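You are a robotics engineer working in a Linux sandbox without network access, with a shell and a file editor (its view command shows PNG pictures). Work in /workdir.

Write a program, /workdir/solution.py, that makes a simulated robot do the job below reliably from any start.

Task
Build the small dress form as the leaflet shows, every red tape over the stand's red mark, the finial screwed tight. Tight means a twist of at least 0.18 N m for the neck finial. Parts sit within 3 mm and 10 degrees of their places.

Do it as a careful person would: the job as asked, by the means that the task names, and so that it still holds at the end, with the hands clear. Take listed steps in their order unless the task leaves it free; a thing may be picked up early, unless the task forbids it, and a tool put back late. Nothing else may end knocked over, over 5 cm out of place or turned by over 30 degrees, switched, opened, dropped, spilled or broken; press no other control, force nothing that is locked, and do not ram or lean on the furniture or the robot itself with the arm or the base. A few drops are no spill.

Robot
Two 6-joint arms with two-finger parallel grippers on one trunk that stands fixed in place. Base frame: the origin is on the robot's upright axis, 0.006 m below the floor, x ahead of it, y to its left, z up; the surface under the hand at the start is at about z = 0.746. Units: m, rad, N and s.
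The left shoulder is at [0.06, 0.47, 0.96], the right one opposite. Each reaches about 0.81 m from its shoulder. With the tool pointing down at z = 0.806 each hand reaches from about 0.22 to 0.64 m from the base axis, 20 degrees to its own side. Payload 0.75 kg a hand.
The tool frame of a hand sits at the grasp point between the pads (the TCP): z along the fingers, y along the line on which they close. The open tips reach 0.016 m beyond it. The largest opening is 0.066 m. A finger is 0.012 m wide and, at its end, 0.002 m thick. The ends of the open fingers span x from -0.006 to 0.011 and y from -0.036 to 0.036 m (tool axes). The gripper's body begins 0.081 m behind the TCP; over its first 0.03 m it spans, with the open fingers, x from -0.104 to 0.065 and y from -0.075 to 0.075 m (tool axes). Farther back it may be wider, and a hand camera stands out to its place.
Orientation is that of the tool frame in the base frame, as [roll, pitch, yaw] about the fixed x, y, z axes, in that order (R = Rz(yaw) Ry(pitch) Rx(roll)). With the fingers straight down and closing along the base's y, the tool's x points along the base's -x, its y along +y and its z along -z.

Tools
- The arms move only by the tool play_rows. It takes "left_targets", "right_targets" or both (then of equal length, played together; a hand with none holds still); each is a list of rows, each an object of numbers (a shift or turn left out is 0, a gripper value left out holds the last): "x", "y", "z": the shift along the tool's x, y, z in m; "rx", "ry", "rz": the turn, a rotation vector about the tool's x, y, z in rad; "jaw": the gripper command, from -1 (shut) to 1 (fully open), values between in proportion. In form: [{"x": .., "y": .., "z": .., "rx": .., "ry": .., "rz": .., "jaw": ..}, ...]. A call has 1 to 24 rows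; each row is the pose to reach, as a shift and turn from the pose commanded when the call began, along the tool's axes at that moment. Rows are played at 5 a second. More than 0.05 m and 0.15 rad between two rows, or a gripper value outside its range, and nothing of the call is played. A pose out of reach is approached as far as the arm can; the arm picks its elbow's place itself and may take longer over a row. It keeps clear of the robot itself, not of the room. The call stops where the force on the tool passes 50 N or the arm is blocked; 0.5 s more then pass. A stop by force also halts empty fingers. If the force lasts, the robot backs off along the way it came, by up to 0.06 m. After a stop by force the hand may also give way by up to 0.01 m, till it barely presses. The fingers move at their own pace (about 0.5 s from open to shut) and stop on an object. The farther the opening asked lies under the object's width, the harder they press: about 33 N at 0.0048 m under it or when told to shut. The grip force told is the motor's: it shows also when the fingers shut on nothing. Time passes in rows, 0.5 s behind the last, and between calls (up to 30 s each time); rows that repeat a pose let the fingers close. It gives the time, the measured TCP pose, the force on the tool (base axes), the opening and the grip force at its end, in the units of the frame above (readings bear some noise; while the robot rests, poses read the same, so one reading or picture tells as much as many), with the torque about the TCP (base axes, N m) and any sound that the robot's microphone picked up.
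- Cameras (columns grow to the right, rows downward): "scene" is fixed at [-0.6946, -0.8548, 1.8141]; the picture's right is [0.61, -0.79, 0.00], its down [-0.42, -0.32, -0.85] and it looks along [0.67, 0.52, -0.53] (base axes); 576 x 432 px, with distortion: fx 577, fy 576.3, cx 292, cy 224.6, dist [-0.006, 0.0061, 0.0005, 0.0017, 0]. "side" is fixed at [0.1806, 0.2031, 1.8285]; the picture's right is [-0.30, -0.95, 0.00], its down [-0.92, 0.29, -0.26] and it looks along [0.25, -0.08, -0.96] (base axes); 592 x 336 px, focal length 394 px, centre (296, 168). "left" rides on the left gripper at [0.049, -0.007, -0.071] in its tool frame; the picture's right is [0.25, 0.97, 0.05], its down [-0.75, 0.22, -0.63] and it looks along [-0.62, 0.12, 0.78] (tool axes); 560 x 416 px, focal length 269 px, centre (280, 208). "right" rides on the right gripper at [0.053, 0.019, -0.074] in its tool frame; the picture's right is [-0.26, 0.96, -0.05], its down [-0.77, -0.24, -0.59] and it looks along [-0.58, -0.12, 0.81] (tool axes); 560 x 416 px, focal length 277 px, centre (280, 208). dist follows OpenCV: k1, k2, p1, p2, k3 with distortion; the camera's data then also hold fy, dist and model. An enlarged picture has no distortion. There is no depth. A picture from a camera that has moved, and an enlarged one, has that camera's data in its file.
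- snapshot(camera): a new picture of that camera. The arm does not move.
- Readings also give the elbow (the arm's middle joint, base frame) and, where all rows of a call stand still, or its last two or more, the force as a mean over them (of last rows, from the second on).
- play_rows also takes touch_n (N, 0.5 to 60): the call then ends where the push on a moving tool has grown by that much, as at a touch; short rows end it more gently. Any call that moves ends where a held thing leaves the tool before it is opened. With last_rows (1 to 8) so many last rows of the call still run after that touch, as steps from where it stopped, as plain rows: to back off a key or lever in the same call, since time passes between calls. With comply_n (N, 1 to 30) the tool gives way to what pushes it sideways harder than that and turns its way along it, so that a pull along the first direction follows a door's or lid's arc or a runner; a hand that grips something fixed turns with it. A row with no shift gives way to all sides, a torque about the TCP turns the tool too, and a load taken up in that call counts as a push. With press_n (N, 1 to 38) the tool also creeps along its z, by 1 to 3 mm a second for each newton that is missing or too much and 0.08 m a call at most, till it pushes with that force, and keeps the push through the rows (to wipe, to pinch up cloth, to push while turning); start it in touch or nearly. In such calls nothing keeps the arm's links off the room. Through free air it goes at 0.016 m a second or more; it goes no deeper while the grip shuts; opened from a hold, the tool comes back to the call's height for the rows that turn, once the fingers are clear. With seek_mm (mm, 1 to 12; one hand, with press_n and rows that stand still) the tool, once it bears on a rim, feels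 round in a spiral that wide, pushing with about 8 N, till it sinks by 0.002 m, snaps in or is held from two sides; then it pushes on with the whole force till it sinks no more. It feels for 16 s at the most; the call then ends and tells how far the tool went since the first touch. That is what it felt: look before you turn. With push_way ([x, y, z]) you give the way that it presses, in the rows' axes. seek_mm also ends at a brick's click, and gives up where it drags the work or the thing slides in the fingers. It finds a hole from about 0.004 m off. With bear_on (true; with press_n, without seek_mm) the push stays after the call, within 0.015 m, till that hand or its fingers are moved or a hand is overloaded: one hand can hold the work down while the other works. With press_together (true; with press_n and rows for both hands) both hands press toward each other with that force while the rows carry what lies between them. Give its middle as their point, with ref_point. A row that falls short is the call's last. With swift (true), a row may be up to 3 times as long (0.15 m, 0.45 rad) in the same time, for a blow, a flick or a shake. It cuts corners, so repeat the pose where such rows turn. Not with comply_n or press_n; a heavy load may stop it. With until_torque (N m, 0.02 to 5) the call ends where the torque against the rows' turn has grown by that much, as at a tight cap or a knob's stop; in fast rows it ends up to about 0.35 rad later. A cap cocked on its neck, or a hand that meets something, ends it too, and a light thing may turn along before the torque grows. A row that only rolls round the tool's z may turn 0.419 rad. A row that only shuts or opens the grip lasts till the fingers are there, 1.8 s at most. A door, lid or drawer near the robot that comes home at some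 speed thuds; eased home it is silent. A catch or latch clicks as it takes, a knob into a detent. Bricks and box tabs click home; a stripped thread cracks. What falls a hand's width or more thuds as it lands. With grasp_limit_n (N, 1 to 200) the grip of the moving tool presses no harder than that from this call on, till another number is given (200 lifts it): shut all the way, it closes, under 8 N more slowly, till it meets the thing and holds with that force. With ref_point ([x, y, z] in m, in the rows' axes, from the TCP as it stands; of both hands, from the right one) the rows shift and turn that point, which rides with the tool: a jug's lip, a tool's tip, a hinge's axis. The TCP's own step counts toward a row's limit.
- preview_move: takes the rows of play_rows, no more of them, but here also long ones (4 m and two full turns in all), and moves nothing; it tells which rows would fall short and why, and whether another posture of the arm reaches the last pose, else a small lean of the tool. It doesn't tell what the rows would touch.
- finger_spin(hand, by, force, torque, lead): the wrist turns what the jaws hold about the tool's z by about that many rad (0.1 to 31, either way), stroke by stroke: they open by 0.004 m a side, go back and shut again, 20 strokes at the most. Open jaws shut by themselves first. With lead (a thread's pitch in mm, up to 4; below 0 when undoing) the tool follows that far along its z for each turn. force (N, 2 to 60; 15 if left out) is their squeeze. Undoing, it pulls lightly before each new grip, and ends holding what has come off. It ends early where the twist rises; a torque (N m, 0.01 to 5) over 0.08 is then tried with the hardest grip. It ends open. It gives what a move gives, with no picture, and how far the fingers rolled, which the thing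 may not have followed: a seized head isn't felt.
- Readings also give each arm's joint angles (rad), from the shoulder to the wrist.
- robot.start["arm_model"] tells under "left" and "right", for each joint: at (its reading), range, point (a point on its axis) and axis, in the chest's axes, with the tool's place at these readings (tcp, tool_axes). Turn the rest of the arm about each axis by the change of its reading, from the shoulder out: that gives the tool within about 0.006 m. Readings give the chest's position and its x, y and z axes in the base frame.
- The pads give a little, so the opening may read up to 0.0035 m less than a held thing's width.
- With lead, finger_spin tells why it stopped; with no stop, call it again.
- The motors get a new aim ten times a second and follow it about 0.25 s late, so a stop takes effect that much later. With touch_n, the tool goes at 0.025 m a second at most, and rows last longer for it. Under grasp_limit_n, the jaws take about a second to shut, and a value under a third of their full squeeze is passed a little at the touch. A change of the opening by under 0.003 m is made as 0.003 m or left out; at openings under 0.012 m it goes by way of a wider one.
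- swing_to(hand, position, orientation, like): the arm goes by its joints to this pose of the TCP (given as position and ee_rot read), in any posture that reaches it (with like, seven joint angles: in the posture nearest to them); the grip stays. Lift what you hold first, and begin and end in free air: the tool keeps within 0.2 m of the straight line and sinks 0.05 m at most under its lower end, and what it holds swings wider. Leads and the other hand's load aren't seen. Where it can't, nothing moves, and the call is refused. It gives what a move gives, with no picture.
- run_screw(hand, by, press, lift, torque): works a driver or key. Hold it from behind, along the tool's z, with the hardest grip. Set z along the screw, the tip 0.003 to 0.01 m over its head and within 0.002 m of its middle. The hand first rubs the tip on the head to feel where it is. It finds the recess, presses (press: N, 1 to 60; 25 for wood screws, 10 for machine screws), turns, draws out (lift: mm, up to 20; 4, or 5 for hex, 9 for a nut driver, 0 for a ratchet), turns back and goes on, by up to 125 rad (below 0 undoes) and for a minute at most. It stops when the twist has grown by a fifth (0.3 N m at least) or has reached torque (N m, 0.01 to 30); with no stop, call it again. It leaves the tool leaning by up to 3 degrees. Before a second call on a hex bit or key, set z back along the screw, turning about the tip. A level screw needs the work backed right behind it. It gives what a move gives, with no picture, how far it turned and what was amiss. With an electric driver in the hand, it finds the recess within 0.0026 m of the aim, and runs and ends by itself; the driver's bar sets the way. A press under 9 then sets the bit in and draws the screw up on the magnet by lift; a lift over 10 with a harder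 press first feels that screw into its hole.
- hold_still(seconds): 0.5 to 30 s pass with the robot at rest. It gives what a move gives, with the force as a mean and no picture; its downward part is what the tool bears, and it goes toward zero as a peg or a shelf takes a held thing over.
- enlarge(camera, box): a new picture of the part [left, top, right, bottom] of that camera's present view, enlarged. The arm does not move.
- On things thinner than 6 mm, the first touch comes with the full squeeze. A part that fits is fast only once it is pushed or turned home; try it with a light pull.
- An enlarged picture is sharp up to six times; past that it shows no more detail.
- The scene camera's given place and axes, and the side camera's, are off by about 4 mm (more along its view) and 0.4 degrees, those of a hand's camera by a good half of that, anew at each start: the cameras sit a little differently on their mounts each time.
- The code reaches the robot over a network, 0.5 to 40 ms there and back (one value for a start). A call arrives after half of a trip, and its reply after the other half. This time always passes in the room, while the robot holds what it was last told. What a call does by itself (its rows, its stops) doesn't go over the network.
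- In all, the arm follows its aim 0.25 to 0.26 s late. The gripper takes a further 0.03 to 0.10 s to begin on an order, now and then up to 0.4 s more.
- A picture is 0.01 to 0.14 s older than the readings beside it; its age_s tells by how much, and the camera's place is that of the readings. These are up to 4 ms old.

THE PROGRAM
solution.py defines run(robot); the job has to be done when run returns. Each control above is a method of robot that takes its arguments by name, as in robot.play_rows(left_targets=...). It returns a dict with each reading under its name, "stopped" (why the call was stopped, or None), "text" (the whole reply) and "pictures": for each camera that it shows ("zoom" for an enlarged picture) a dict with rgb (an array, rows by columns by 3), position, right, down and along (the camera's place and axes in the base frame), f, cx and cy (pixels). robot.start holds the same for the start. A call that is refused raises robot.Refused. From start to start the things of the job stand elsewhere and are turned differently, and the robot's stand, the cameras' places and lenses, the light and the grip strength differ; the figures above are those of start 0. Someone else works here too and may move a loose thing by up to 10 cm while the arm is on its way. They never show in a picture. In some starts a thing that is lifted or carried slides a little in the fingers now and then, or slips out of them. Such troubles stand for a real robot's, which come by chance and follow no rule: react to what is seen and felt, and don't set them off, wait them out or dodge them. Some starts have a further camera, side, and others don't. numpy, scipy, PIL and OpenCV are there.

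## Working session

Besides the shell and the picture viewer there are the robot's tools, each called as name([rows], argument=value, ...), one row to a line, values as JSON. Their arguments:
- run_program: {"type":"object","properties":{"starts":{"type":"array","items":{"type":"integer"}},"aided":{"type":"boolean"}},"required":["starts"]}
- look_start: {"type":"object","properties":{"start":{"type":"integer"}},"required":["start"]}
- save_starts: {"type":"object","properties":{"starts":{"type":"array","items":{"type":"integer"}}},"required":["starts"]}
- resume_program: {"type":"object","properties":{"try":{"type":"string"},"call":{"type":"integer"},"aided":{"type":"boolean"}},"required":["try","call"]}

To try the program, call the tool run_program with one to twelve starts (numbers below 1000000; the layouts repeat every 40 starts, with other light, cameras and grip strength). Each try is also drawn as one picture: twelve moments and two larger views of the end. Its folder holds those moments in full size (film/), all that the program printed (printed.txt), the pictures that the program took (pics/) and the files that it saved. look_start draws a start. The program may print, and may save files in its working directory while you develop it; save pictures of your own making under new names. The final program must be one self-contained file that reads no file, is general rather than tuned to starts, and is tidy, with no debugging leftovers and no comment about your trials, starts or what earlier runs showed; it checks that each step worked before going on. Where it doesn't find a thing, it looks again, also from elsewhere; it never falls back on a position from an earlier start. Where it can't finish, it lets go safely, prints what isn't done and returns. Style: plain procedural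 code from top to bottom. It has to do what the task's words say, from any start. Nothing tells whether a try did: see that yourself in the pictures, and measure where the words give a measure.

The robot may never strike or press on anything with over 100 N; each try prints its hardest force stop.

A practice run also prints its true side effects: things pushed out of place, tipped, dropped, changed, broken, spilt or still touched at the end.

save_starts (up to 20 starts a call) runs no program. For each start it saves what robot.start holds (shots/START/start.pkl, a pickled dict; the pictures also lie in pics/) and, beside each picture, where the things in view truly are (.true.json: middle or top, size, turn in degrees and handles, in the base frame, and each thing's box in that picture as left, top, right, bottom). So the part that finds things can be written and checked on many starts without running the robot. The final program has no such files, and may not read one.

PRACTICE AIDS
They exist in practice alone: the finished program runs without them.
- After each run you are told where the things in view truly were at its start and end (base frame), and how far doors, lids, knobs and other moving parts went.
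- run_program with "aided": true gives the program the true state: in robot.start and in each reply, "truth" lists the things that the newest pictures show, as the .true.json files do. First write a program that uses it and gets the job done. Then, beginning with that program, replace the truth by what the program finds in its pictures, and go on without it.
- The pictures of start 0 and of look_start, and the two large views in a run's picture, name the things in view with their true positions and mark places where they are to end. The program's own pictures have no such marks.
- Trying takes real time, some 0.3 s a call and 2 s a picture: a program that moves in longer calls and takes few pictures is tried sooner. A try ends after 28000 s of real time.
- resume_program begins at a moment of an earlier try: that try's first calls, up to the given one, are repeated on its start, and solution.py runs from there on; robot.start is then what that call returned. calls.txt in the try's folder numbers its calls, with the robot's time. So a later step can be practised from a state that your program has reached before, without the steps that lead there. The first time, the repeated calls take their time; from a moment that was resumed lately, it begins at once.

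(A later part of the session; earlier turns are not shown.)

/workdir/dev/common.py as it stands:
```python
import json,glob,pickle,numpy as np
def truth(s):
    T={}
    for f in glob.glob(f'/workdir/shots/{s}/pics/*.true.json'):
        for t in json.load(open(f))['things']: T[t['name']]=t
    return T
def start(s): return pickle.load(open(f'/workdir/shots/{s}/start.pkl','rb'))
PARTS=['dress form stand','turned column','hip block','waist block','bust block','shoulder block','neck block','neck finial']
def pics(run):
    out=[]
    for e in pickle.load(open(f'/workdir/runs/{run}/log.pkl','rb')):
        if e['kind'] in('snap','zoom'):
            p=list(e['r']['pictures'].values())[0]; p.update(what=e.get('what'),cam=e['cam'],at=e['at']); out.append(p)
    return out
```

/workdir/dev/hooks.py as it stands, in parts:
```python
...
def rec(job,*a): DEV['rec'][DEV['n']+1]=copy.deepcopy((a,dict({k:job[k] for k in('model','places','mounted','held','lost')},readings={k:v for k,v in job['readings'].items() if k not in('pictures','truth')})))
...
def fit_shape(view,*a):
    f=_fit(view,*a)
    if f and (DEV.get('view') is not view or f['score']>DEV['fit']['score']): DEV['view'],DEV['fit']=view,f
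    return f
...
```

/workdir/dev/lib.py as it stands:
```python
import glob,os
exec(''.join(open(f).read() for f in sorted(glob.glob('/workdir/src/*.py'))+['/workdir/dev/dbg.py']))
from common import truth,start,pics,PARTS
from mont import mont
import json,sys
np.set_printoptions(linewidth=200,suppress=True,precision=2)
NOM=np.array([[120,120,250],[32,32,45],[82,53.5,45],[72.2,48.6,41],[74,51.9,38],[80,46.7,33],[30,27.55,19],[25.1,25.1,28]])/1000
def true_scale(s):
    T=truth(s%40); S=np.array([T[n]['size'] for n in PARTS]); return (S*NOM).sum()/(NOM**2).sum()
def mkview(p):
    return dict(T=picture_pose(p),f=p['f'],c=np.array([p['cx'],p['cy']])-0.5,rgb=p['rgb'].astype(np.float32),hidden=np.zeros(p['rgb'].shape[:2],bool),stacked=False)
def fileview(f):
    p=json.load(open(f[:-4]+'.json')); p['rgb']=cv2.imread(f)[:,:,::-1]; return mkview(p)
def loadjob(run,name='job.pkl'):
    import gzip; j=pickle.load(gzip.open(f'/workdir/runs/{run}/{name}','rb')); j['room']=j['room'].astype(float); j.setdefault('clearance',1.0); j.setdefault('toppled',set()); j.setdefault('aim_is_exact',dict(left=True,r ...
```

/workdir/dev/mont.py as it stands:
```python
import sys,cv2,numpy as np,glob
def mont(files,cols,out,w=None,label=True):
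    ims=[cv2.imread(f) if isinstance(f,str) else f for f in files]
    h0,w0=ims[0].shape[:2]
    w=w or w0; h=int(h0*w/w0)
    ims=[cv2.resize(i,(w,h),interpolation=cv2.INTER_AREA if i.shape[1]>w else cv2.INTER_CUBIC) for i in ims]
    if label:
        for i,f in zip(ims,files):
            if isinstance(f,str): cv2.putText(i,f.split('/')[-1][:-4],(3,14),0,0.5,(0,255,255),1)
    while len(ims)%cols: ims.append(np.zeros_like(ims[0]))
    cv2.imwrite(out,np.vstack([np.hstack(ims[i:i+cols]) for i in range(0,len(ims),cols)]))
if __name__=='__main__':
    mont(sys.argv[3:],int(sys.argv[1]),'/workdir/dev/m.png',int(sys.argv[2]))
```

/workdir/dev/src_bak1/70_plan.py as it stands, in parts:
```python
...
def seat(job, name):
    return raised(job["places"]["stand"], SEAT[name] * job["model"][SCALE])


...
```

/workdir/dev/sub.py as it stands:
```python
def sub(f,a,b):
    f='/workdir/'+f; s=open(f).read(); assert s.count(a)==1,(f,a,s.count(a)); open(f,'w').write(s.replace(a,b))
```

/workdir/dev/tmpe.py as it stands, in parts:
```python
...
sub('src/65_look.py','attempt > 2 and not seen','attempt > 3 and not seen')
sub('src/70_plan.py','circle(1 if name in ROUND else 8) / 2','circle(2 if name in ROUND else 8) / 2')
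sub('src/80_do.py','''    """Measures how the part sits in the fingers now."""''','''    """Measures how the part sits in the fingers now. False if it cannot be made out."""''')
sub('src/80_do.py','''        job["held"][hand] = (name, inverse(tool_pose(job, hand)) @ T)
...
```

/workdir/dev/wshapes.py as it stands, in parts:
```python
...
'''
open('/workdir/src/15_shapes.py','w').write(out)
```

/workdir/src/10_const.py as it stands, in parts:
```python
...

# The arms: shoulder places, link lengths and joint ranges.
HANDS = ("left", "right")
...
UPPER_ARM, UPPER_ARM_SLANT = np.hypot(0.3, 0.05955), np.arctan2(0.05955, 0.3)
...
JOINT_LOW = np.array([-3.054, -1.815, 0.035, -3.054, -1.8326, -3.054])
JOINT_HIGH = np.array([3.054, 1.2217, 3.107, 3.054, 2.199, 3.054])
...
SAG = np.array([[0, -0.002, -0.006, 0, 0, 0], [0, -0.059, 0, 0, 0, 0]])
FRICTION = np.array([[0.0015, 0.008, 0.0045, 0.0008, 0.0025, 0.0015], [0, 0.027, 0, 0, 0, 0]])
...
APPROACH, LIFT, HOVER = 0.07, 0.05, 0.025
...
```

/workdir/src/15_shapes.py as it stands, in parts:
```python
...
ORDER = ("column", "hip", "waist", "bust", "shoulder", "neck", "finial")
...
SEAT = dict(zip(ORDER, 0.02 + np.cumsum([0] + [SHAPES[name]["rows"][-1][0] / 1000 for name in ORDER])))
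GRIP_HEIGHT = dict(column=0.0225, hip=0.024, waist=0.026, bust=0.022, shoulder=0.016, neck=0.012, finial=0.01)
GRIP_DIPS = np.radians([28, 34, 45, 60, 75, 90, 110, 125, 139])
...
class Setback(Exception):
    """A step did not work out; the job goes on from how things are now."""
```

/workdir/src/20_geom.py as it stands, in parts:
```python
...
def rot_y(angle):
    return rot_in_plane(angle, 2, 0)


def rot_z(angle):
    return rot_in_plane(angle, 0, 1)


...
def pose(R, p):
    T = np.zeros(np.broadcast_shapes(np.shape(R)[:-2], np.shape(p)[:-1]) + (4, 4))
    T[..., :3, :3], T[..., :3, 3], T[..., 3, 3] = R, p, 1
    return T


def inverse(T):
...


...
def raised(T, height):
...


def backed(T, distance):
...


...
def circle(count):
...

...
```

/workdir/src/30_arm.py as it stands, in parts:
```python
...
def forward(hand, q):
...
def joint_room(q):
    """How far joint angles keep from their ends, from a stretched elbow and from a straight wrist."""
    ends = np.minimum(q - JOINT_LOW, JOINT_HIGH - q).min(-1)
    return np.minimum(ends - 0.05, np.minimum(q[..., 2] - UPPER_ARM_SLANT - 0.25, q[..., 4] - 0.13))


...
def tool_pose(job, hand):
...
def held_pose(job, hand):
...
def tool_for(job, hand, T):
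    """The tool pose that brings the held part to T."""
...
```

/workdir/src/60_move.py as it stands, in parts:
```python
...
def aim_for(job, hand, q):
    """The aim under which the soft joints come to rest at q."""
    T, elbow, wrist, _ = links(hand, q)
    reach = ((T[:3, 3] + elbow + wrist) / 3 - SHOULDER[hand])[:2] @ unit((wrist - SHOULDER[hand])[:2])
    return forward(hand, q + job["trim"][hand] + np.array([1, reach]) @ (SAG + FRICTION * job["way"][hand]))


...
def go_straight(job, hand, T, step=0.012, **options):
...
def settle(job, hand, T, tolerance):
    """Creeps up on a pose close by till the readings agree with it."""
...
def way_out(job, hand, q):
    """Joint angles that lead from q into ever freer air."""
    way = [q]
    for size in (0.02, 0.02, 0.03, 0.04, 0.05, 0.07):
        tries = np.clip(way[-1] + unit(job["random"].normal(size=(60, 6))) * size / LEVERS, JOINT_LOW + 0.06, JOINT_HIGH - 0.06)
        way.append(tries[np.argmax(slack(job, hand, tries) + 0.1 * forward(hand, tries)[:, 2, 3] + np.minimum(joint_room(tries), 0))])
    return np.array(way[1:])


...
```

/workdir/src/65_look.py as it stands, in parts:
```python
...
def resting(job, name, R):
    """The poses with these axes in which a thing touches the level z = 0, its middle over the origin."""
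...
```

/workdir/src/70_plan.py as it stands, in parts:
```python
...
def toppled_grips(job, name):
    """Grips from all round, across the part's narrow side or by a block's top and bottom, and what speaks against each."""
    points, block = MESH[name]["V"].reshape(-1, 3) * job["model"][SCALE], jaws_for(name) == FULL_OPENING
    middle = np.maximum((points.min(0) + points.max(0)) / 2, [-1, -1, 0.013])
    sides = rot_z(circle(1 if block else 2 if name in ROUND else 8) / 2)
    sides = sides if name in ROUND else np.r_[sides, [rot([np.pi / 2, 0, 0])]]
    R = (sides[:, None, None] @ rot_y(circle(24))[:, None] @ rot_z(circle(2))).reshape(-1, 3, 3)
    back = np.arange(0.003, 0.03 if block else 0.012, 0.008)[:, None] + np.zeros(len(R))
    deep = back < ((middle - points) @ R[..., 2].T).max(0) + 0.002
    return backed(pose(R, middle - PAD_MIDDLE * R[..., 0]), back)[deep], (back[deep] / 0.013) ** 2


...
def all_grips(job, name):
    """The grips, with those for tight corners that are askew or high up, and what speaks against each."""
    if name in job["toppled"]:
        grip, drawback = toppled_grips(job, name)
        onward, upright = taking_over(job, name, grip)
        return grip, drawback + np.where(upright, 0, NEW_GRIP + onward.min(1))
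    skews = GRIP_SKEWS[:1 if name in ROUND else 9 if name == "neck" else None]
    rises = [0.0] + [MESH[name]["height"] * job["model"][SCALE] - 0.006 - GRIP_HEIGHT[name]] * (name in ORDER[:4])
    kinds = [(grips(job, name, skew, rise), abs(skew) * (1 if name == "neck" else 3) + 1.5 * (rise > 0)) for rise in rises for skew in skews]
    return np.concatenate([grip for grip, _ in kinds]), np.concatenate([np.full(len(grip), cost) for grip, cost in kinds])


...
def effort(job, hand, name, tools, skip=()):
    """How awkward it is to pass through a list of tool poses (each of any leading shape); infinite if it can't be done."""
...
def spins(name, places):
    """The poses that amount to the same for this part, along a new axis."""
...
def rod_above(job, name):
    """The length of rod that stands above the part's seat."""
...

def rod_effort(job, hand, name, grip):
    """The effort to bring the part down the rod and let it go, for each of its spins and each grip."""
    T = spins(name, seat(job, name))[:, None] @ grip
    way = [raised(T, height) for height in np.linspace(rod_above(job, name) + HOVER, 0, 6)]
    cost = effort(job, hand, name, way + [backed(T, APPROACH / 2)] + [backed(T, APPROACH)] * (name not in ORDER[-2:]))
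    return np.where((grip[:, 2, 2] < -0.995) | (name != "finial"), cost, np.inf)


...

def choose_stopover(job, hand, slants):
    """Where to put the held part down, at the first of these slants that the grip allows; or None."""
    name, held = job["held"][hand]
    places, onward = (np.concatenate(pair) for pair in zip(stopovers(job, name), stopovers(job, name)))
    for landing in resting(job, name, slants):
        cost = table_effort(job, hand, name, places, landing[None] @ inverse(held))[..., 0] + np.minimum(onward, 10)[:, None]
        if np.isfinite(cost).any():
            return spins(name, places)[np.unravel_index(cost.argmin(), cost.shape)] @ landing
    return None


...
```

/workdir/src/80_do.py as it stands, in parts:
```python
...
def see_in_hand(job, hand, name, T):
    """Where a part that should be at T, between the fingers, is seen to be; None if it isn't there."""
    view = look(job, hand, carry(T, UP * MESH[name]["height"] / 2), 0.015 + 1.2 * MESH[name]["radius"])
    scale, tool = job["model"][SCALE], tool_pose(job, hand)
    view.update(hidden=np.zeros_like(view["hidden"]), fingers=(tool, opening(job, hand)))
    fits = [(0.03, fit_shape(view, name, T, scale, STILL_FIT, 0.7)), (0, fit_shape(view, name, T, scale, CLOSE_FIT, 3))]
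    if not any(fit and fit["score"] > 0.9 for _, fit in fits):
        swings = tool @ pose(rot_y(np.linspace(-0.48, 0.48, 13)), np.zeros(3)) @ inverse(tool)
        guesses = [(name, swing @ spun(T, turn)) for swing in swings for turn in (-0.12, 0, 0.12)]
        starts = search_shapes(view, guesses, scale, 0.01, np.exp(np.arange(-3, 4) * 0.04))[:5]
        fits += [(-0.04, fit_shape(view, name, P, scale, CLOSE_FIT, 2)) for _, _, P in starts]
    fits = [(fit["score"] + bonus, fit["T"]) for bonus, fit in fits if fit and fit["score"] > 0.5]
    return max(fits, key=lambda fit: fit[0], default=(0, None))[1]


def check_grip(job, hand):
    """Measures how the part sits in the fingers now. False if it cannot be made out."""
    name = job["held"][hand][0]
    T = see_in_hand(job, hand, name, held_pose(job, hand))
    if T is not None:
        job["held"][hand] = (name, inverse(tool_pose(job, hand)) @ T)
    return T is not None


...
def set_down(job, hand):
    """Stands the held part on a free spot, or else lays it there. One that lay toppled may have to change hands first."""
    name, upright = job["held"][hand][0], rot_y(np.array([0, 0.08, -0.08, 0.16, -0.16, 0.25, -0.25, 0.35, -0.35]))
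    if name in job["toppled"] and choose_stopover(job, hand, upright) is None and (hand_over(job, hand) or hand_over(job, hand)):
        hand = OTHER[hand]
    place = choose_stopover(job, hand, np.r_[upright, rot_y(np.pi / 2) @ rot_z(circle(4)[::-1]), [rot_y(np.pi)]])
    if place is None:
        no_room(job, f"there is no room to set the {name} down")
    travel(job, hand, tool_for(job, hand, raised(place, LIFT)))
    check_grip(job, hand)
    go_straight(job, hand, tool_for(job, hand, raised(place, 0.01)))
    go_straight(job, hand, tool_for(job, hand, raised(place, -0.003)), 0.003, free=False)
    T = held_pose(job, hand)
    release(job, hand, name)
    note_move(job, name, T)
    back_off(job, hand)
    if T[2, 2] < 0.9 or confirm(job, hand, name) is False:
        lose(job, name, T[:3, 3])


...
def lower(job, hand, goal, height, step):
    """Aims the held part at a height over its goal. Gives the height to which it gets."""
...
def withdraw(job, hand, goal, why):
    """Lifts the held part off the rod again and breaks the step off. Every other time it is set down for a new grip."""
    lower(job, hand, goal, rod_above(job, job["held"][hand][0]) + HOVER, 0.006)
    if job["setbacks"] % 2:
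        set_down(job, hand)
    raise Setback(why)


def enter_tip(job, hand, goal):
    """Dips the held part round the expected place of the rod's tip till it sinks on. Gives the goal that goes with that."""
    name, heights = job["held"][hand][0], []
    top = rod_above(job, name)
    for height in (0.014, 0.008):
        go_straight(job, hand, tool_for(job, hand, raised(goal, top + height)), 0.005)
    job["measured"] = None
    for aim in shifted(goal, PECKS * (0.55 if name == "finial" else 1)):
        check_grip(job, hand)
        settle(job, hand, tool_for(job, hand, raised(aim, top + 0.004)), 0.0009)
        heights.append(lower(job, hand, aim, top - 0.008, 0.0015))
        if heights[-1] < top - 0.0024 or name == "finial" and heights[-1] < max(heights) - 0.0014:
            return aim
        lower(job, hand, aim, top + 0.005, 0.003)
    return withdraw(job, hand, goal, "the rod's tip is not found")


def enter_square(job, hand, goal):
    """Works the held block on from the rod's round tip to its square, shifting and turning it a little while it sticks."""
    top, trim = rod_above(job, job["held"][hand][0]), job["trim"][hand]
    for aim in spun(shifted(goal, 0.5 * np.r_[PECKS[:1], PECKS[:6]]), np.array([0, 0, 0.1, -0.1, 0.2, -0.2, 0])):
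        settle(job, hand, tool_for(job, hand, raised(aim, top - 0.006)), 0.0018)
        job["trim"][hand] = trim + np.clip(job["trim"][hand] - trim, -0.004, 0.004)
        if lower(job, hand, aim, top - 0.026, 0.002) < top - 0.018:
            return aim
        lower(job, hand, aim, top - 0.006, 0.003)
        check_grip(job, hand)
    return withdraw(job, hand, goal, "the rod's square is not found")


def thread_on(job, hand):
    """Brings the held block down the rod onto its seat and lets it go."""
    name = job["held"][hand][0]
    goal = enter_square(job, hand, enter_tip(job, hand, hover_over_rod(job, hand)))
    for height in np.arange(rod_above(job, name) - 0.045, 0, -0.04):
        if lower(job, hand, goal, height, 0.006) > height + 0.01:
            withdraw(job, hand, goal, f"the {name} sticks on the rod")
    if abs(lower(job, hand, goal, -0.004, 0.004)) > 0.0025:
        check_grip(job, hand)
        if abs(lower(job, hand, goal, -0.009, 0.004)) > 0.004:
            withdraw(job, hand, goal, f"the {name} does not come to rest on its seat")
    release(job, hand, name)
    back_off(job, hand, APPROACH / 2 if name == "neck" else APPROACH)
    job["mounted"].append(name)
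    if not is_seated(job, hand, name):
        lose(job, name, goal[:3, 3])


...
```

View /workdir/dev/m.png

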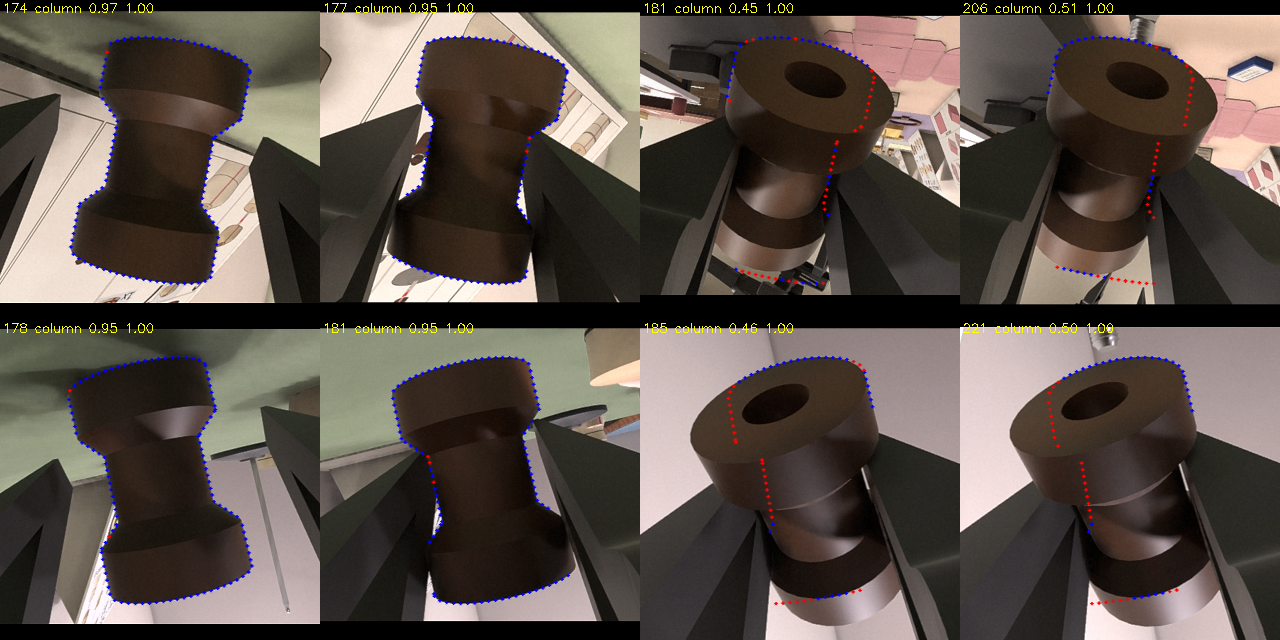

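```bash
cd /workdir; tail -22 runs/042_start47/log.txt | cut -c1-200; echo; grep -v "SETBACK 271\|STOPOVER$\|> set_down" runs/042_start46/log.txt | tail -16 | cut -c1-200; echo; grep -B12 -A3 "sticks" runs/042_start80/log.txt | cut -c1-160
```

```text
  in hand 297 column 0.91 1.0 opening 0.052 moved [ 0.6  0.2  0.6 -0.1 -0.1  0. ] err [-1.  -1.2  1.1  0.  90. ]
  in hand 300 column 0.98 1.0 opening 0.026 moved [ 1.4 -1.3  0.6  0.4  1.5 -0.7] err [-1.4 -1.8  1.6  0.  92. ]
 > set_down right call 300 t 484 cpu 51
  STOPOVER [492.   -60.   733.58] slant 0.0
  STOPOVER [508.     4.   733.58] slant 0.0
  in hand 303 column 0.93 1.0 opening 0.0256 moved [ 0.  -0.   0.1 -0.1 -0.  -0. ] err [-0.7 -2.7  1.6 -0.   1. ]
  look 310 right column True 0.96 1.0 off [-0.6  0.   0.2 -0.3  0.1  0.6] err [-1.  -3.1  0.8 -0.   0. ]
 > take right column call 310 t 503 cpu 54
  look 312 right column True 0.98 1.0 off [ 0.   0.1  0.2 -0.1 -0.   0.3] err [-1.  -3.1  0.7 -0.   0. ]
  in hand 318 column 0.98 1.0 opening 0.0516 moved [ 0.1  0.   0.2 -0.  -0.  -0. ] err [-0.9 -3.   0.7 -0.   0. ]
  in hand 321 column 0.9 1.0 opening 0.0276 moved [-0.5 -0.1 -0.  -0.1 -0.1 -0. ] err [-1.3 -2.7  1.  -0.   0. ]
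 > thread_on right call 321 t 514 cpu 55
  look 324 left stand True 0.88 1.0 off [ 0.1 -0.2 -1.   0.1  0.1 -0.1] err [ 0.3 -2.5  0.3  0.1  0. ]
  in hand 325 column 0.97 1.0 opening 0.0211 moved [ -3.6 -11.8   3.1 -31.2   7.7  -6.7] err [-0.9 -2.   0.7 -0.  32. ]
 SETBACK 325 the column has slid too far in the fingers
 > set_down right call 325 t 522 cpu 56
  STOPOVER
 SETBACK 325 there is no room to set the column down
 > clear_hands call 325 t 522 cpu 57
  > set_down right call 325 t 522 cpu 57
   STOPOVER [456.34 -78.73 749.87] slant 90.0
   in hand 327 column 0.96 1.0 opening 0.0211 moved [-0.4 -0.   0.2  0.   0.   0. ] err [-1.3 -3.   1.1 -0.  89. ]

  in hand 252 column 0.56 0.79 opening 0.0209 moved [ 0.8  1.7  1.   4.3 -2.5  0.4] err [ 0.8  6.6 -0.7 -0.  46. ]
  lower 213 (tip-26) lag 8.3 [ 3.2  -1.04] [2.9, 4.3, 8.7]
  lower 233 (tip-6) lag -2.1 [1.55 1.55] [1.7, 3.2, -4.6]
  in hand 258 column 0.88 1.0 opening 0.0209 moved [  5.5  13.1   4.8  37.8 -15.1   6.2] err [ 1.8  5.2 -1.1 -0.  41. ]
  lower 213 (tip-26) lag 2.4 [ 2.57 -0.12] [3.5, 2.4, 3.6]
  lower 194 (tip-45) lag 2.1 [2.77 0.02] [3.3, 3.0, 3.9]
  lower 154 (tip-85) lag 2.3 [2.55 0.49] [1.4, 5.0, 3.2]
  lower 114 (tip-125) lag 3.1 [3.33 3.22] [-4.5, 7.8, 5.2]
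  lower 74 (tip-165) lag 6.2 [6.66 4.55] [1.1, 9.7, 6.8]
  lower 34 (tip-205) lag 8.3 [11.71  9.48] [2.8, 16.0, 10.2]
  lower -4 (tip-243) lag 26.3 [13.12 10.04] [-20.1, 20.4, 41.0]
  in hand 268 column 0.91 1.0 opening 0.0209 moved [ 0.2  0.3  0.2  0.1 -0.1 -0. ] err [ 1.6  4.8 -0.8 -0.   2. ]
  ODD 269 play_rows {'stopped': 'stopped in row 10 (left hand): the force on the tool passed its limit at 50 N (the readings are from after the stop); the commanded pose is now the measured one', 'sto
  lower -9 (tip-248) lag 32.2 [13.41 10.12] [0.1, -0.6, 3.9]
  lower 264 (tip+25) lag 7.1 [-4.57  1.38] [-2.0, -0.6, -2.5]
 > clear_hands call 271 t 344 cpu 67

  look 327 left bust True 0.89 1.0 off [ 0.1  0.4 -0.6 -0.1  0.  -0.2] err [ 7.2 -4.2 -1.6 -0.1  0. ]
  in hand 331 bust 0.84 1.0 opening 0.0659 moved [ 0.4 -0.1 -0.4 -0.1 -0.4 -1.8] err [ 7.3 -4.3 -1.  -1.9  0. ]
  in hand 334 bust 0.85 1.0 opening 0.0522 moved [-0.7 -0.9  0.1 -0.   0.1 -0.4] err [ 6.8 -4.5 -0.6 -2.5  0. ]
 > thread_on left call 334 t 518 cpu 56
  look 336 right stand True 0.97 0.95 off [-1.2  2.1 -2.7 -0.2 -0.1  0.3] err [ 9.2 -2.7 -3.6 -0.5  0. ]
  in hand 337 bust 0.86 1.0 opening 0.0522 moved [ 0.3  0.4  0.2 -0.1  0.1 -0. ] err [ 9.1 -4.3  0.2 -2.8  0. ]
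  in hand 340 bust 0.84 1.0 opening 0.0522 moved [ 0.1  0.4 -0.3 -0.   0.  -0. ] err [ 8.7 -4.7 -0.  -2.   1. ]
  AT TIP bust left true miss [ 1.66 -0.01] yaw -1.2
  lower 96 (tip-8) lag -1.1 [-0.72  0.78] [-0.5, -0.8, 1.3]
  lower 78 (tip-26) lag 3.7 [-0.39 -1.06] [-3.3, -0.5, 3.8]
  lower 59 (tip-45) lag 12.0 [ 0.64 -1.38] [-4.5, 1.0, 10.6]
  lower 129 (tip+25) lag -2.2 [0.63 1.82] [0.9, 0.0, -2.8]
 SETBACK 349 the bust sticks on the rod
 > thread_on left call 349 t 538 cpu 56
  look 352 left stand True 0.91 0.66 off [-1.8  0.4  0.9 -0.1 -0.   0.9] err [ 8.5 -4.3 -0.  -0.9  0. ]
  look 355 left stand True 0.97 0.85 off [ 0.5 -0.4  0.4 -0.  -0.   0.1] err [ 9.1 -4.8 -0.3 -0.8  0. ]
```

```bash
cd /workdir; for r in 030_start9 031_start49 042_start89 042_start50; do grep "in hand.*column" runs/$r/log.txt | cut -c1-130 | head -6; done; cat runs/0{30,31,35,42}*/log.txt | grep "in hand" | awk '{print int($5*20)/20}' | sort -n | uniq -c | tr '\n' ' '; grep -c NONE runs/0{30,31,35,42}*/log.txt | grep -v ":0"; grep -n "JOINT_LOW\|JOINT_HIGH" src/*.py | cut -c1-120
```

```text
  in hand 175 column 0.97 0.94 opening 0.052 moved [-0.   0.4 -0.1  0.2 -0.   0. ] err [ 3.1 -0.7 -0.5 -0.   0. ]
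  in hand 178 column 0.92 1.0 opening 0.0324 moved [ 0.2 -0.   1.2 -0.4 -0.4  0.2] err [ 3.4 -0.9  0.2 -0.   0. ]
  in hand 182 column 0.9 0.93 opening 0.0324 moved [-0.2  0.4 -0.2  0.  -0.   0. ] err [ 4.1 -0.1 -0.5 -0.   0. ]
  in hand 185 column 0.88 0.95 opening 0.0324 moved [-0.  -0.4 -0.1  0.1 -0.   0. ] err [ 3.8 -1.1 -0.  -0.   0. ]
  in hand 190 column 0.97 1.0 opening 0.0518 moved [ 0.2 -0.3  0.9 -0.   0.1  0. ] err [ 3.7 -1.7  1.1 -0.   0. ]
  in hand 193 column 0.95 1.0 opening 0.0323 moved [ 0.4  1.2  0.3 -0.3 -0.3 -0.1] err [ 4.4 -1.8  1.  -0.   0. ]
  in hand 197 column 0.96 1.0 opening 0.0323 moved [-0.3 -0.1 -0.   0.   0.  -0. ] err [ 4.  -1.1  0.3 -0.   1. ]
  in hand 200 column 0.94 1.0 opening 0.0323 moved [ 0.4  0.1 -0.1  0.   0.1 -0. ] err [ 4.  -1.3  0.7 -0.   0. ]
  in hand 196 column 0.97 1.0 opening 0.052 moved [ 0.4  0.2  0.5  0.   0.  -0. ] err [ 2.3 -1.9  1.1 -0.   0. ]
  in hand 199 column 0.94 1.0 opening 0.0326 moved [ 0.2  0.7  0.3 -0.1 -0.1  0. ] err [ 2.4 -1.8  0.6 -0.   0. ]
  in hand 203 column 0.95 1.0 opening 0.0326 moved [-0.   0.2  0.4 -0.  -0.  -0. ] err [ 2.  -1.1  1.1 -0.   1. ]
  in hand 206 column 0.93 0.97 opening 0.0326 moved [ 0.1 -0.1 -0.5 -0.1 -0.1 -0. ] err [ 2.5 -1.   0.8 -0.   0. ]
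  in hand 214 column 0.94 1.0 opening 0.0326 moved [-0.9  2.4  0.2  3.4  1.4 -0.3] err [ 3.  -0.7  0.8 -0.   3. ]
  in hand 267 column 0.88 1.0 opening 0.052 moved [ 0.1 -0.2  0.1 -0.   0.  -0. ] err [ 1.1  3.6 -2.2 -0.   0. ]
  in hand 270 column 0.9 1.0 opening 0.0303 moved [-0.  -0.3 -0.  -0.   0.2  0. ] err [ 0.9  3.7 -2.5 -0.   0. ]
  in hand 274 column 0.97 1.0 opening 0.0303 moved [ 0.4  0.2 -0.2  0.  -0.   0. ] err [ 0.   5.8 -2.1 -0.   0. ]
  in hand 277 column 0.96 1.0 opening 0.0303 moved [ 0.2  0.1  0.   0.  -0.1  0. ] err [ 0.1  6.  -2.8 -0.   0. ]
      8 0.45       7 0.5       3 0.55       9 0.6      26 0.65      71 0.7     138 0.75     260 0.8     289 0.85     503 0.9     419 0.95 runs/042_start46/log.txt:6
runs/042_start47/log.txt:3
src/10_const.py:11:JOINT_LOW = np.array([-3.054, -1.815, 0.035, -3.054, -1.8326, -3.054])
src/10_const.py:12:JOINT_HIGH = np.array([3.054, 1.2217, 3.107, 3.054, 2.199, 3.054])
src/30_arm.py:41:    ends = np.minimum(q - JOINT_LOW, JOINT_HIGH - q).min(-1)
src/60_move.py:90:        tries = np.clip(way[-1] + unit(job["random"].normal(size=(60, 6))) * size / LEVERS, JOINT_LOW 
```

```bash
cd /workdir; cat > dev/q.py <<'E'
import sys; sys.path.insert(0,'/workdir/dev')
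from sub import sub
sub('src/15_shapes.py','GRIP_HEIGHT = dict(column=0.0225','GRIP_HEIGHT = dict(column=0.038')
sub('src/70_plan.py','1.5 * (rise > 0))','1.5 * bool(rise))')
sub('src/70_plan.py','''[-1, -1, 0.013])
''','''[-1, -1, GRIP_HEIGHT[name] if name == "column" else 0.013])
''')
sub('src/10_const.py','''# The arms: shoulder places, link lengths and joint ranges.''','''# The arms: shoulder places, link lengths, and joint ranges that stop short of a stretched elbow and a straight wrist.''')
sub('src/10_const.py','[-3.054, -1.815, 0.035, -3.054, -1.8326, -3.054]','[-3.05, -1.81, UPPER_ARM_SLANT + 0.2, -3.05, 0.08, -3.05]')
sub('src/10_const.py','[3.054, 1.2217, 3.107, 3.054, 2.199, 3.054]','[3.05, 1.22, 3.1, 3.05, 2.195, 3.05]')
sub('src/30_arm.py','''    """How far joint angles keep from their ends, from a stretched elbow and from a straight wrist."""
    ends = np.minimum(q - JOINT_LOW, JOINT_HIGH - q).min(-1)
    return np.minimum(ends - 0.05, np.minimum(q[..., 2] - UPPER_ARM_SLANT - 0.25, q[..., 4] - 0.13))
''','''    """How far joint angles keep from the ends of their ranges, less a margin."""
    return np.minimum(q - JOINT_LOW, JOINT_HIGH - q).min(-1) - 0.05
''')
sub('src/60_move.py',' + np.minimum(joint_room(tries), 0))])',')])')
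sub('src/60_move.py','''    return forward(hand, q + job["trim"][hand] + np.array([1, reach]) @ (SAG + FRICTION * job["way"][hand]))
''','''    lead = job["trim"][hand] + np.array([1, reach]) @ (SAG + FRICTION * job["way"][hand])
    return forward(hand, np.clip(q + lead, JOINT_LOW - [0, 0, 0.06, 0, 0.02, 0], JOINT_HIGH))
''')
sub('src/80_do.py','''    if not any(fit and fit["score"] > 0.9 for _, fit in fits):
        swings = tool @ pose(rot_y(np.linspace(-0.48, 0.48, 13)), np.zeros(3)) @ inverse(tool)
''','''    for widest, good in ((0.48, 0.9), (1.6, 0.72)):
        if any(fit and fit["score"] > good for _, fit in fits):
            break
        swings = tool @ pose(rot_y(np.arange(-widest, widest + 0.01, 0.08)), np.zeros(3)) @ inverse(tool)
''')
sub('src/80_do.py','''fits += [(-0.04, fit_shape(''','''fits += [(-0.08 * widest, fit_shape(''')
sub('src/80_do.py','''if fit and fit["score"] > 0.5]''','''if fit and fit["score"] > 0.55]''')
sub('src/70_plan.py','''def choose_stopover(job, hand, slants):
    """Where to put the held part down, at the first of these slants that the grip allows; or None."""''','''def choose_stopover(job, hand, landings):
    """Where to put the held part down, in the first of these poses over the table that the grip allows; or None."""''')
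sub('src/70_plan.py','for landing in resting(job, name, slants):','for landing in landings:')
sub('src/80_do.py','''    name, upright = job["held"][hand][0], rot_y(np.array([0, 0.08, -0.08, 0.16, -0.16, 0.25, -0.25, 0.35, -0.35]))
''','''    name = job["held"][hand][0]
    upright = resting(job, name, rot_y(np.array(sorted(np.arange(-5, 6) * 0.09, key=abs))))
    lying = resting(job, name, np.r_[rot_y(np.pi / 2) @ rot_z(circle(4)[::-1]), [rot_y(np.pi)]])
''')
sub('src/80_do.py','np.r_[upright, rot_y(np.pi / 2) @ rot_z(circle(4)[::-1]), [rot_y(np.pi)]])','np.r_[upright, lying, raised(lying, 0.008), raised(lying, 0.02)])')
sub('src/70_plan.py','''def rod_effort(job, hand, name, grip):
    """The effort to bring the part down the rod and let it go, for each of its spins and each grip."""
    T = spins(name, seat(job, name))[:, None] @ grip
    way = [raised(T, height) for height in np.linspace(rod_above(job, name) + HOVER, 0, 6)]
    cost = effort(job, hand, name, way + [backed(T, APPROACH / 2)] + [backed(T, APPROACH)] * (name not in ORDER[-2:]))
    return np.where((grip[:, 2, 2] < -0.995) | (name != "finial"), cost, np.inf)
''','''def seating_effort(job, hand, name, T):
    """The effort to bring the part down the rod and let it go with the tool at T."""
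    way = [raised(T, height) for height in np.linspace(rod_above(job, name) + HOVER, 0, 6)]
    cost = effort(job, hand, name, way + [backed(T, APPROACH / 2)] + [backed(T, APPROACH)] * (name not in ORDER[-2:]))
    return np.where((T[..., 2, 2] < -0.995) | (name != "finial"), cost, np.inf)


def rod_effort(job, hand, name, grip):
    """The effort to seat the part, for each of its spins and each grip."""
    return seating_effort(job, hand, name, spins(name, seat(job, name))[:, None] @ grip)
''')
sub('src/80_do.py','''    check_grip(job, hand)
    if np.isinf(rod_effort(job, hand, name, inverse(job["held"][hand][1])[None])[cost.argmin(), 0]):
        raise Setback(f"the {name} has slid too far in the fingers")
''','''    check_grip_for(job, hand, job["places"]["stand"] @ on_stand)
''')
sub('src/80_do.py','''def enter_tip(job''','''def check_grip_for(job, hand, goal):
    """Measures the grip anew, and withdraws if the part can no longer be brought to its goal in it."""
    name, lenient = job["held"][hand][0], dict(job, clearance=0.5 * job["clearance"])
    if not check_grip(job, hand) or np.isinf(seating_effort(lenient, hand, name, tool_for(job, hand, goal)[None])[0]):
        withdraw(job, hand, goal, f"the {name} has slid too far in the fingers")


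def enter_tip(job''')
sub('src/80_do.py','''        check_grip(job, hand)
        settle(job, hand, tool_for(job, hand, raised(aim, top + 0.004))''','''        check_grip_for(job, hand, goal)
        settle(job, hand, tool_for(job, hand, raised(aim, top + 0.004))''')
sub('src/80_do.py','''        lower(job, hand, aim, top - 0.006, 0.003)
        check_grip(job, hand)
''','''        lower(job, hand, aim, top - 0.006, 0.003)
        check_grip_for(job, hand, goal)
''')
sub('src/80_do.py','''    """Lifts the held part off the rod again and breaks the step off. Every other time it is set down for a new grip."""
    lower(job, hand, goal, rod_above(job, job["held"][hand][0]) + HOVER, 0.006)
''','''    """Lifts the held part off the rod again and breaks the step off. Every other time it is set down for a new grip."""
    lift = goal[2, 3] + rod_above(job, job["held"][hand][0]) + HOVER - held_pose(job, hand)[2, 3]
    go_straight(job, hand, raised(tool_pose(job, hand), max(lift, 0)), 0.006, free=False)
''')
sub('src/80_do.py','''    if abs(lower(job, hand, goal, -0.004, 0.004)) > 0.0025:
        check_grip(job, hand)
        if abs(lower(job, hand, goal, -0.009, 0.004)) > 0.004:
''','''    rest = abs(lower(job, hand, goal, -0.004, 0.004))
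    if rest > 0.0025:
        check_grip(job, hand)
        if rest > 0.012 or abs(lower(job, hand, goal, -0.009, 0.004)) > 0.004:
''')
E
python3 dev/q.py; cd dev; python3 replay.py 042_start46:181,191,206,229 042_start47:185,218,221,271
```

```text
(no output)
```

View /workdir/dev/m.png

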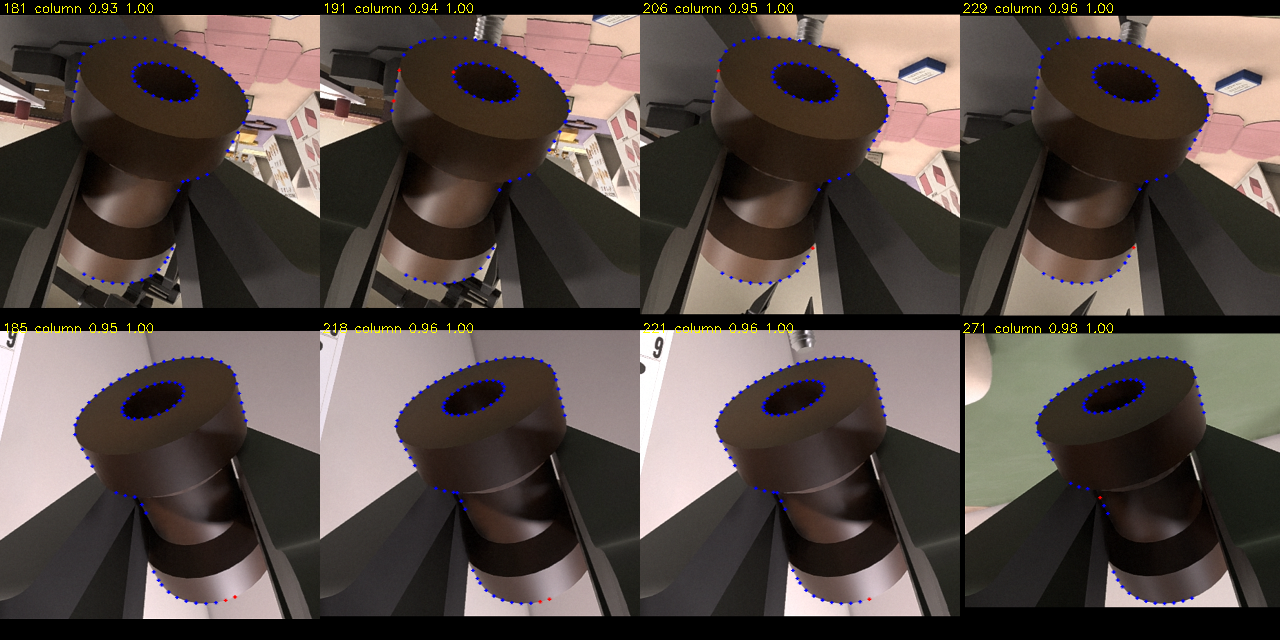

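```bash
cd /workdir/dev; cat > q.py <<'E'
from lib import *
o=[]
for d in sorted(glob.glob('../runs/0[34]*/rec.pkl')):
    r=d.split('/')[2]
    if r[:3] not in('030','031','035','042'): continue
    R=pickle.load(open(d,'rb'))
    t=[np.degrees(np.arccos(-j['held'][a[1]][1][2,2])) for n,(a,j) in sorted(R.items()) if a[0]=='see_in_hand' and a[2]=='finial' and j['held'][a[1]]]
    if t: o.append(max(t))
print(np.sort(o).round(1))
E
python3 q.py; cat sim.py
```

```text
[  0.1   0.1   0.1   0.1   0.2   0.2   0.2   0.2   0.2   0.2   0.2   0.2   0.3   0.3   0.3   0.3   0.3   0.4   0.7   4.9  14.9  20.   22.3  30.2  31.4  32.1  32.5  32.7  33.1  33.8  34.   34.7  34.9
  34.9  34.9  35.   35.1  35.2 120.3]
from offline import *
import lib
G=choose_grip.__globals__
def ftake(job,h,n,T):
    g=inverse(job['places'].pop(n))@T; job['held'][h]=(n,inverse(g)); sk=round(np.degrees(np.arcsin(min(abs(g[:2 if n=='neck' else 1,1]))))) if n not in ROUND else 0
    o.append(' %s:%s%d%s%s'%(n[:2],h[0].upper(),round(np.degrees(np.arctan2(-g[2,2],-g[2,0]))),'s%d'%sk if sk else '','^'*bool(g[2,3]>GRIP_HEIGHT[n]+0.0095)))
def fput(job,h):
    n=job['held'][h][0]; job['places'][n]=on_table(job,choose_stopover(job,h,rot_y(np.array([0,.1,-.1])))); job['held'][h]=None; o.append('>')
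def fon(job,h): job['mounted'].append(job['held'][h][0]); job['held'][h]=None
def fslide(job):
    h,hold,goal,space,names=choose_slide(job); tw=twist_between(job['places']['stand'],goal); G['clear_space'](job,space,names)
    o.append(' [S%s %dmm %d° %ds]'%(h[0],norm(tw[:3])*1000,np.degrees(tw[5]),time.time()-t)); job['places']['stand']=goal
_nr=no_room
def fnr(job,why): o.append(' !(%s)'%why[-32:]); _nr(job,why)
G.update(take=ftake,set_down=fput,thread_on=fon,screw_on=fon,slide_stand=fslide,no_room=fnr,measure_stand=lambda *a:None,way_round_known=lambda *a:True,set_jaws=lambda *a:None)
for a in sys.argv[1:]:
    try: job=fake(int(a)) if a.isdigit() else loadjob(a,'job0.pkl')
    except KeyError: print(a,'no data'); continue
    o=[]; t=time.time()
    try: build(job)
    except (Setback,RuntimeError) as e: o.append(' FAIL '+repr(e)[:60])
    print(a,'%ds'%(time.time()-t),''.join(o),flush=True)
```

```bash
cd /workdir/dev; sed -i "s/choose_stopover(job,h,rot_y(np.array(\[0,.1,-.1\])))/choose_stopover(job,h,resting(job,n,rot_y(np.array([0,.1,-.1]))))/; s/set_jaws=lambda \*a:None)/set_jaws=lambda *a:None,park=lambda *a:None)/" sim.py; (timeout 550 python3 sim.py 042_start89 042_start50 042_start53 042_start46 042_start47 > s1.txt 2>&1 &  timeout 550 python3 sim.py 030_start9 030_start10 041_start13 042_start80 042_start77 > s2.txt 2>&1; wait); cat s1.txt s2.txt | cut -c1-420
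```

```text
042_start89 12s  !(the column cannot be reached) [Sl 67mm 0° 2s] co:L28^ hi:L34 wa:R45> wa:L34 bu:L60 sh:R45> sh:L125 ne:R125> ne:L110 fi:R125^> fi:L90^
042_start50 17s  wa:L45> [Sl 21mm 0° 9s] co:L139 hi:R45> hi:L34 wa:L45 bu:R45> bu:L45 sh:L110 ne:L90 fi:L75^> fi:L90^
042_start53 12s  [Sl 7mm 0° 5s] co:L139 hi:R34s9 wa:R90> wa:L45 bu:L45 sh:L110 ne:R125 fi:R125^> fi:L90^
042_start46 11s  [Sl 84mm 0° 3s] co:L28 hi:L34 wa:L110> wa:L34 bu:L90> bu:L45 sh:L75 ne:L125 fi:L110^> fi:L90^
042_start47 13s  [Sl 146mm 0° 5s] co:R28 hi:L139s9 wa:L45 bu:R110> bu:L45 sh:R110> sh:L110 ne:L125 fi:R125^> fi:L90^
030_start9 10s  !(the column cannot be reached) !(the column cannot be reached) [Sl 70mm 0° 2s] co:L28^ hi:L34 wa:R45> wa:L34 bu:L60 sh:R45> sh:L125 ne:R34s18^ fi:R125^> fi:L90^
030_start10 18s  fi:L110^> [Sl 24mm 0° 10s] co:L45> co:L34 hi:R125> hi:L34 wa:L45 bu:R45> bu:L45 sh:L110 ne:L90 fi:L90^
041_start13 8s  [Sl 10mm 0° 4s] co:L139 hi:R34s18 wa:R110> wa:L45 bu:L45 sh:L110 ne:R125 fi:L90^
042_start80 13s  hi:L110> [Sl 163mm 0° 6s] co:L34 hi:L139s9 wa:L45 bu:R45> bu:L45 sh:R125> sh:L110 ne:L90 fi:R125^> fi:L90^
042_start77 13s  co:R45> [Sl 184mm -24° 7s] co:R28 hi:L90> hi:R34 wa:L90> wa:R45 bu:R90> bu:R45 sh:R110 ne:L45^ fi:R90^
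```

```bash
cd /workdir/dev; grep -E "SETBACK|^ > |SLIDE" ../runs/042_start50/log.txt | cut -c1-80 | tr '\n' ';' | sed 's/ call / /g; s/ t [0-9]* cpu [0-9]*//g'; echo; grep -E "SETBACK|ODD" ../runs/042_start53/log.txt | cut -c1-200; python3 mapv.py 042_start50:0 042_start53:0
```

```text
 > clear_hands 2; > survey 7; > slide_stand 195;  SLIDE left [334.16 185.87] 43.1062 to [356. 188.] 43.1062 {'waist'}; > take left column 255; > thread_on left 270; > take right hip 295; > set_down right 308; > slide_stand 317;  SLIDE left [354.52 188.24] 42.5092 to [372. 172.] 42.5092 {'neck'}; SETBACK 365 the shoulder cannot be reached; > take left hip 365; > thread_on left 377; SETBACK 403 the shoulder cannot be reached; > take left waist 408; > thread_on left 420; SETBACK 442 the finial cannot be reached; > take right bust 442; > set_down right 455; > take left bust 478; > thread_on left 489; SETBACK 508 the finial cannot be reached; > take left shoulder 512; SETBACK 515 the shoulder is not where it should be; > find shoulder 515; > take left shoulder 519; > thread_on left 531; SETBACK 551 the finial cannot be reached; > take left neck 562; > thread_on left 573; > take left finial 591; > set_down left 602; > take left finial 619; > screw_on left 634; > clear_hands 913;
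  ODD 172 play_rows {'left hand out of reach, approached as far as the arm can': "row 7 (row 7: the arm would meet the robot's body; short by 0.009 m and 0.0 rad)"}
 SETBACK 174 the column is not where it should be
  ODD 189 play_rows {'left hand out of reach, approached as far as the arm can': "row 7 (row 7: the arm would meet the robot's body; short by 0.004 m and 0.0 rad)"}
 SETBACK 191 the column is not where it should be
 SETBACK 255 the hip is not where it should be
```

View /workdir/dev/m.png

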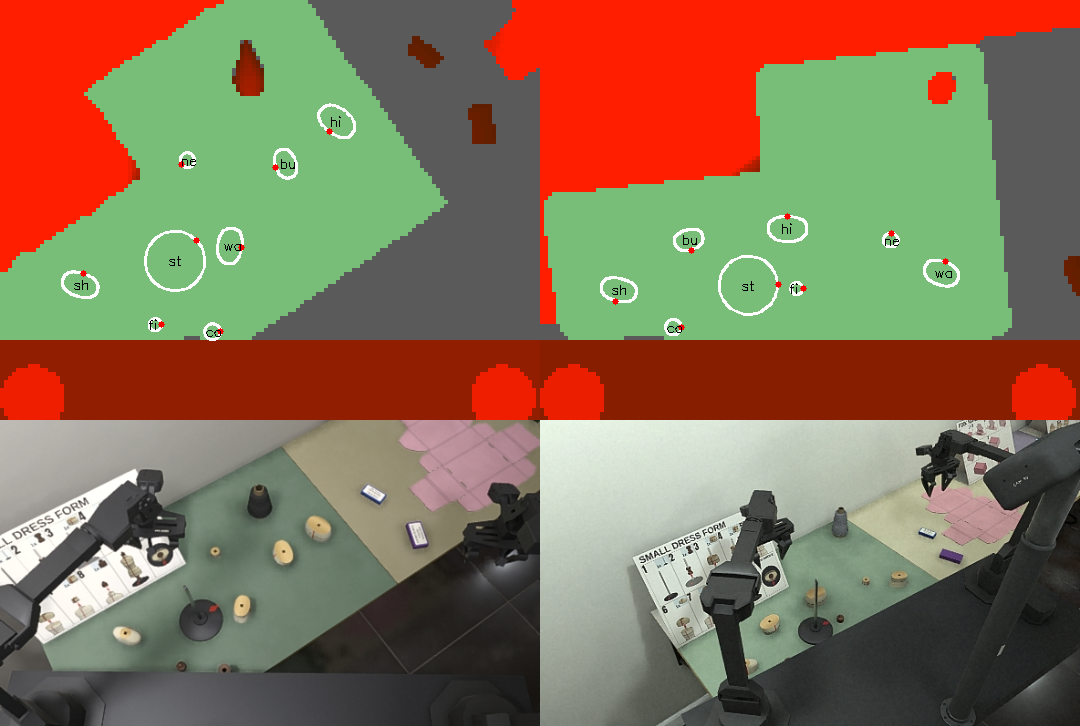

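```bash
cd /workdir/dev; cat ../src/50_calib.py; cat > q.py <<'E'
from lib import *
for p in ('0','317','365','442'):
    j=loadjob('042_start50','job%s.pkl'%p); print(p,j['model'][36:]*1000,{n:round(T[2,3]*1000,1) for n,T in j['places'].items()})
E
python3 q.py | sed 's/np.float64//g'
```

```text
# ---------------------------------------------------------------- calibrating the arms on what they see

def camera_pose(job, hand, q):
    """Where the hand's camera truly is when the joints read q."""
    return true_pose(job, hand, q) @ nudged(job["mount"][hand], job["model"][MOUNT[hand]])


def sighting_from(view, fit):
    """A fit as a pose in the camera's frame, for a part of scale 1, with the matrix that weighs its errors."""
    local = inverse(view["T"]) @ fit["T"]
    turn = np.kron(np.eye(2), view["T"][:3, :3])
    doubt = np.linalg.inv(turn.T @ fit["info"] @ turn + np.diag([1e2] * 3 + [1.0] * 3))
    doubt[:3, :3] += np.eye(3) * (0.0001 + 0.0004 * norm(local[:3, 3])) ** 2 + np.outer(local[:3, 3], local[:3, 3]) * 0.006 ** 2
    doubt[3:, 3:] += np.eye(3) * 0.01 ** 2 + np.outer(local[:3, 2], local[:3, 2])
    return dict(hand=view["hand"], q=view["q"], name=fit["name"], local=pose(local[:3, :3], local[:3, 3] / fit["scale"]),
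                weigh=np.linalg.inv(np.linalg.cholesky(doubt)), score=fit["score"], misfit=0.0)


def sighted_pose(job, sighting):
    local = sighting["local"]
    return camera_pose(job, sighting["hand"], sighting["q"]) @ pose(local[:3, :3], local[:3, 3] * job["model"][SCALE])


def calibrate(job):
    """Adjusts the model till all sightings of a part that stayed put agree on one upright place on the table."""
    sightings = job["sightings"]
    spots = sorted({s["spot"] for s in sightings})
    places = np.array([np.median([sighted_pose(job, s)[:2, 3] for s in sightings if s["spot"] == spot], 0) for spot in spots])
    size = len(PRIOR) + places.size
    for lenience in (3, 3) if job["calibrated"] else (200, 100, 50, 25, 12, 6, 4, 3, 3):
        info = np.diag(np.r_[1 / PRIOR_SPREAD ** 2, np.ones(places.size)])
        pull = np.r_[(PRIOR - job["model"]) / PRIOR_SPREAD ** 2, np.zeros(places.size)]
        for s in sightings:
            hand, k = s["hand"], spots.index(s["spot"])
            q = s["q"] + job["model"][OFFSETS[hand]]
            camera, T, tool = camera_pose(job, hand, s["q"]), sighted_pose(job, s), forward(hand, q)[:3, :3]
            lever = T[:3, 3] - camera[:3, 3]
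            J = np.zeros((6, size))
            J[:, OFFSETS[hand]] = jacobian(hand, q, T[:3, 3])
            J[:, MOUNT[hand]] = np.block([[tool, -cross_matrix(lever) @ tool], [0 * tool, tool]])
            J[:, FOOT[hand]] = np.block([[np.eye(3), -cross_matrix(T[:3, 3] - SHOULDER[hand])], [0 * tool, np.eye(3)]])
            J[:3, SCALE] = lever / job["model"][SCALE]
            J[[0, 1, 2], [len(PRIOR) + 2 * k, len(PRIOR) + 2 * k + 1, TABLE]] = -1
            weigh = s["weigh"] @ np.kron(np.eye(2), camera[:3, :3].T)
            miss = weigh @ np.r_[T[:3, 3] - np.r_[places[k], job["model"][TABLE]], np.cross(UP, T[:3, 2])]
            s["misfit"], J = norm(miss), weigh @ J
            trust = 1 / (1 + (s["misfit"] / lenience) ** 2) ** 1.5
            info += trust * J.T @ J
            pull -= trust * J.T @ miss
        step = np.linalg.solve(info, pull)
        job["model"] = job["model"] + step[:len(PRIOR)]
        places = places + step[len(PRIOR):].reshape(places.shape)
0 [737.67 988.97] {'finial': (737.7), 'waist': (737.7), 'stand': (737.7), 'column': (737.7), 'bust': (737.7), 'neck': (737.7), 'shoulder': (737.7), 'hip': (737.7)}
317 [740.91 986.16] {'finial': (737.7), 'stand': (739.4), 'bust': (737.7), 'neck': (737.7), 'shoulder': (737.7), 'waist': (737.9), 'hip': (740.9)}
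365 [741.79 984.92] {'finial': (737.7), 'stand': (741.8), 'bust': (737.7), 'shoulder': (737.7), 'waist': (737.9), 'hip': (740.9), 'neck': (741.6)}
442 [741.77 984.95] {'finial': (737.7), 'stand': (741.9), 'bust': (737.7), 'shoulder': (737.7), 'neck': (741.6)}
```

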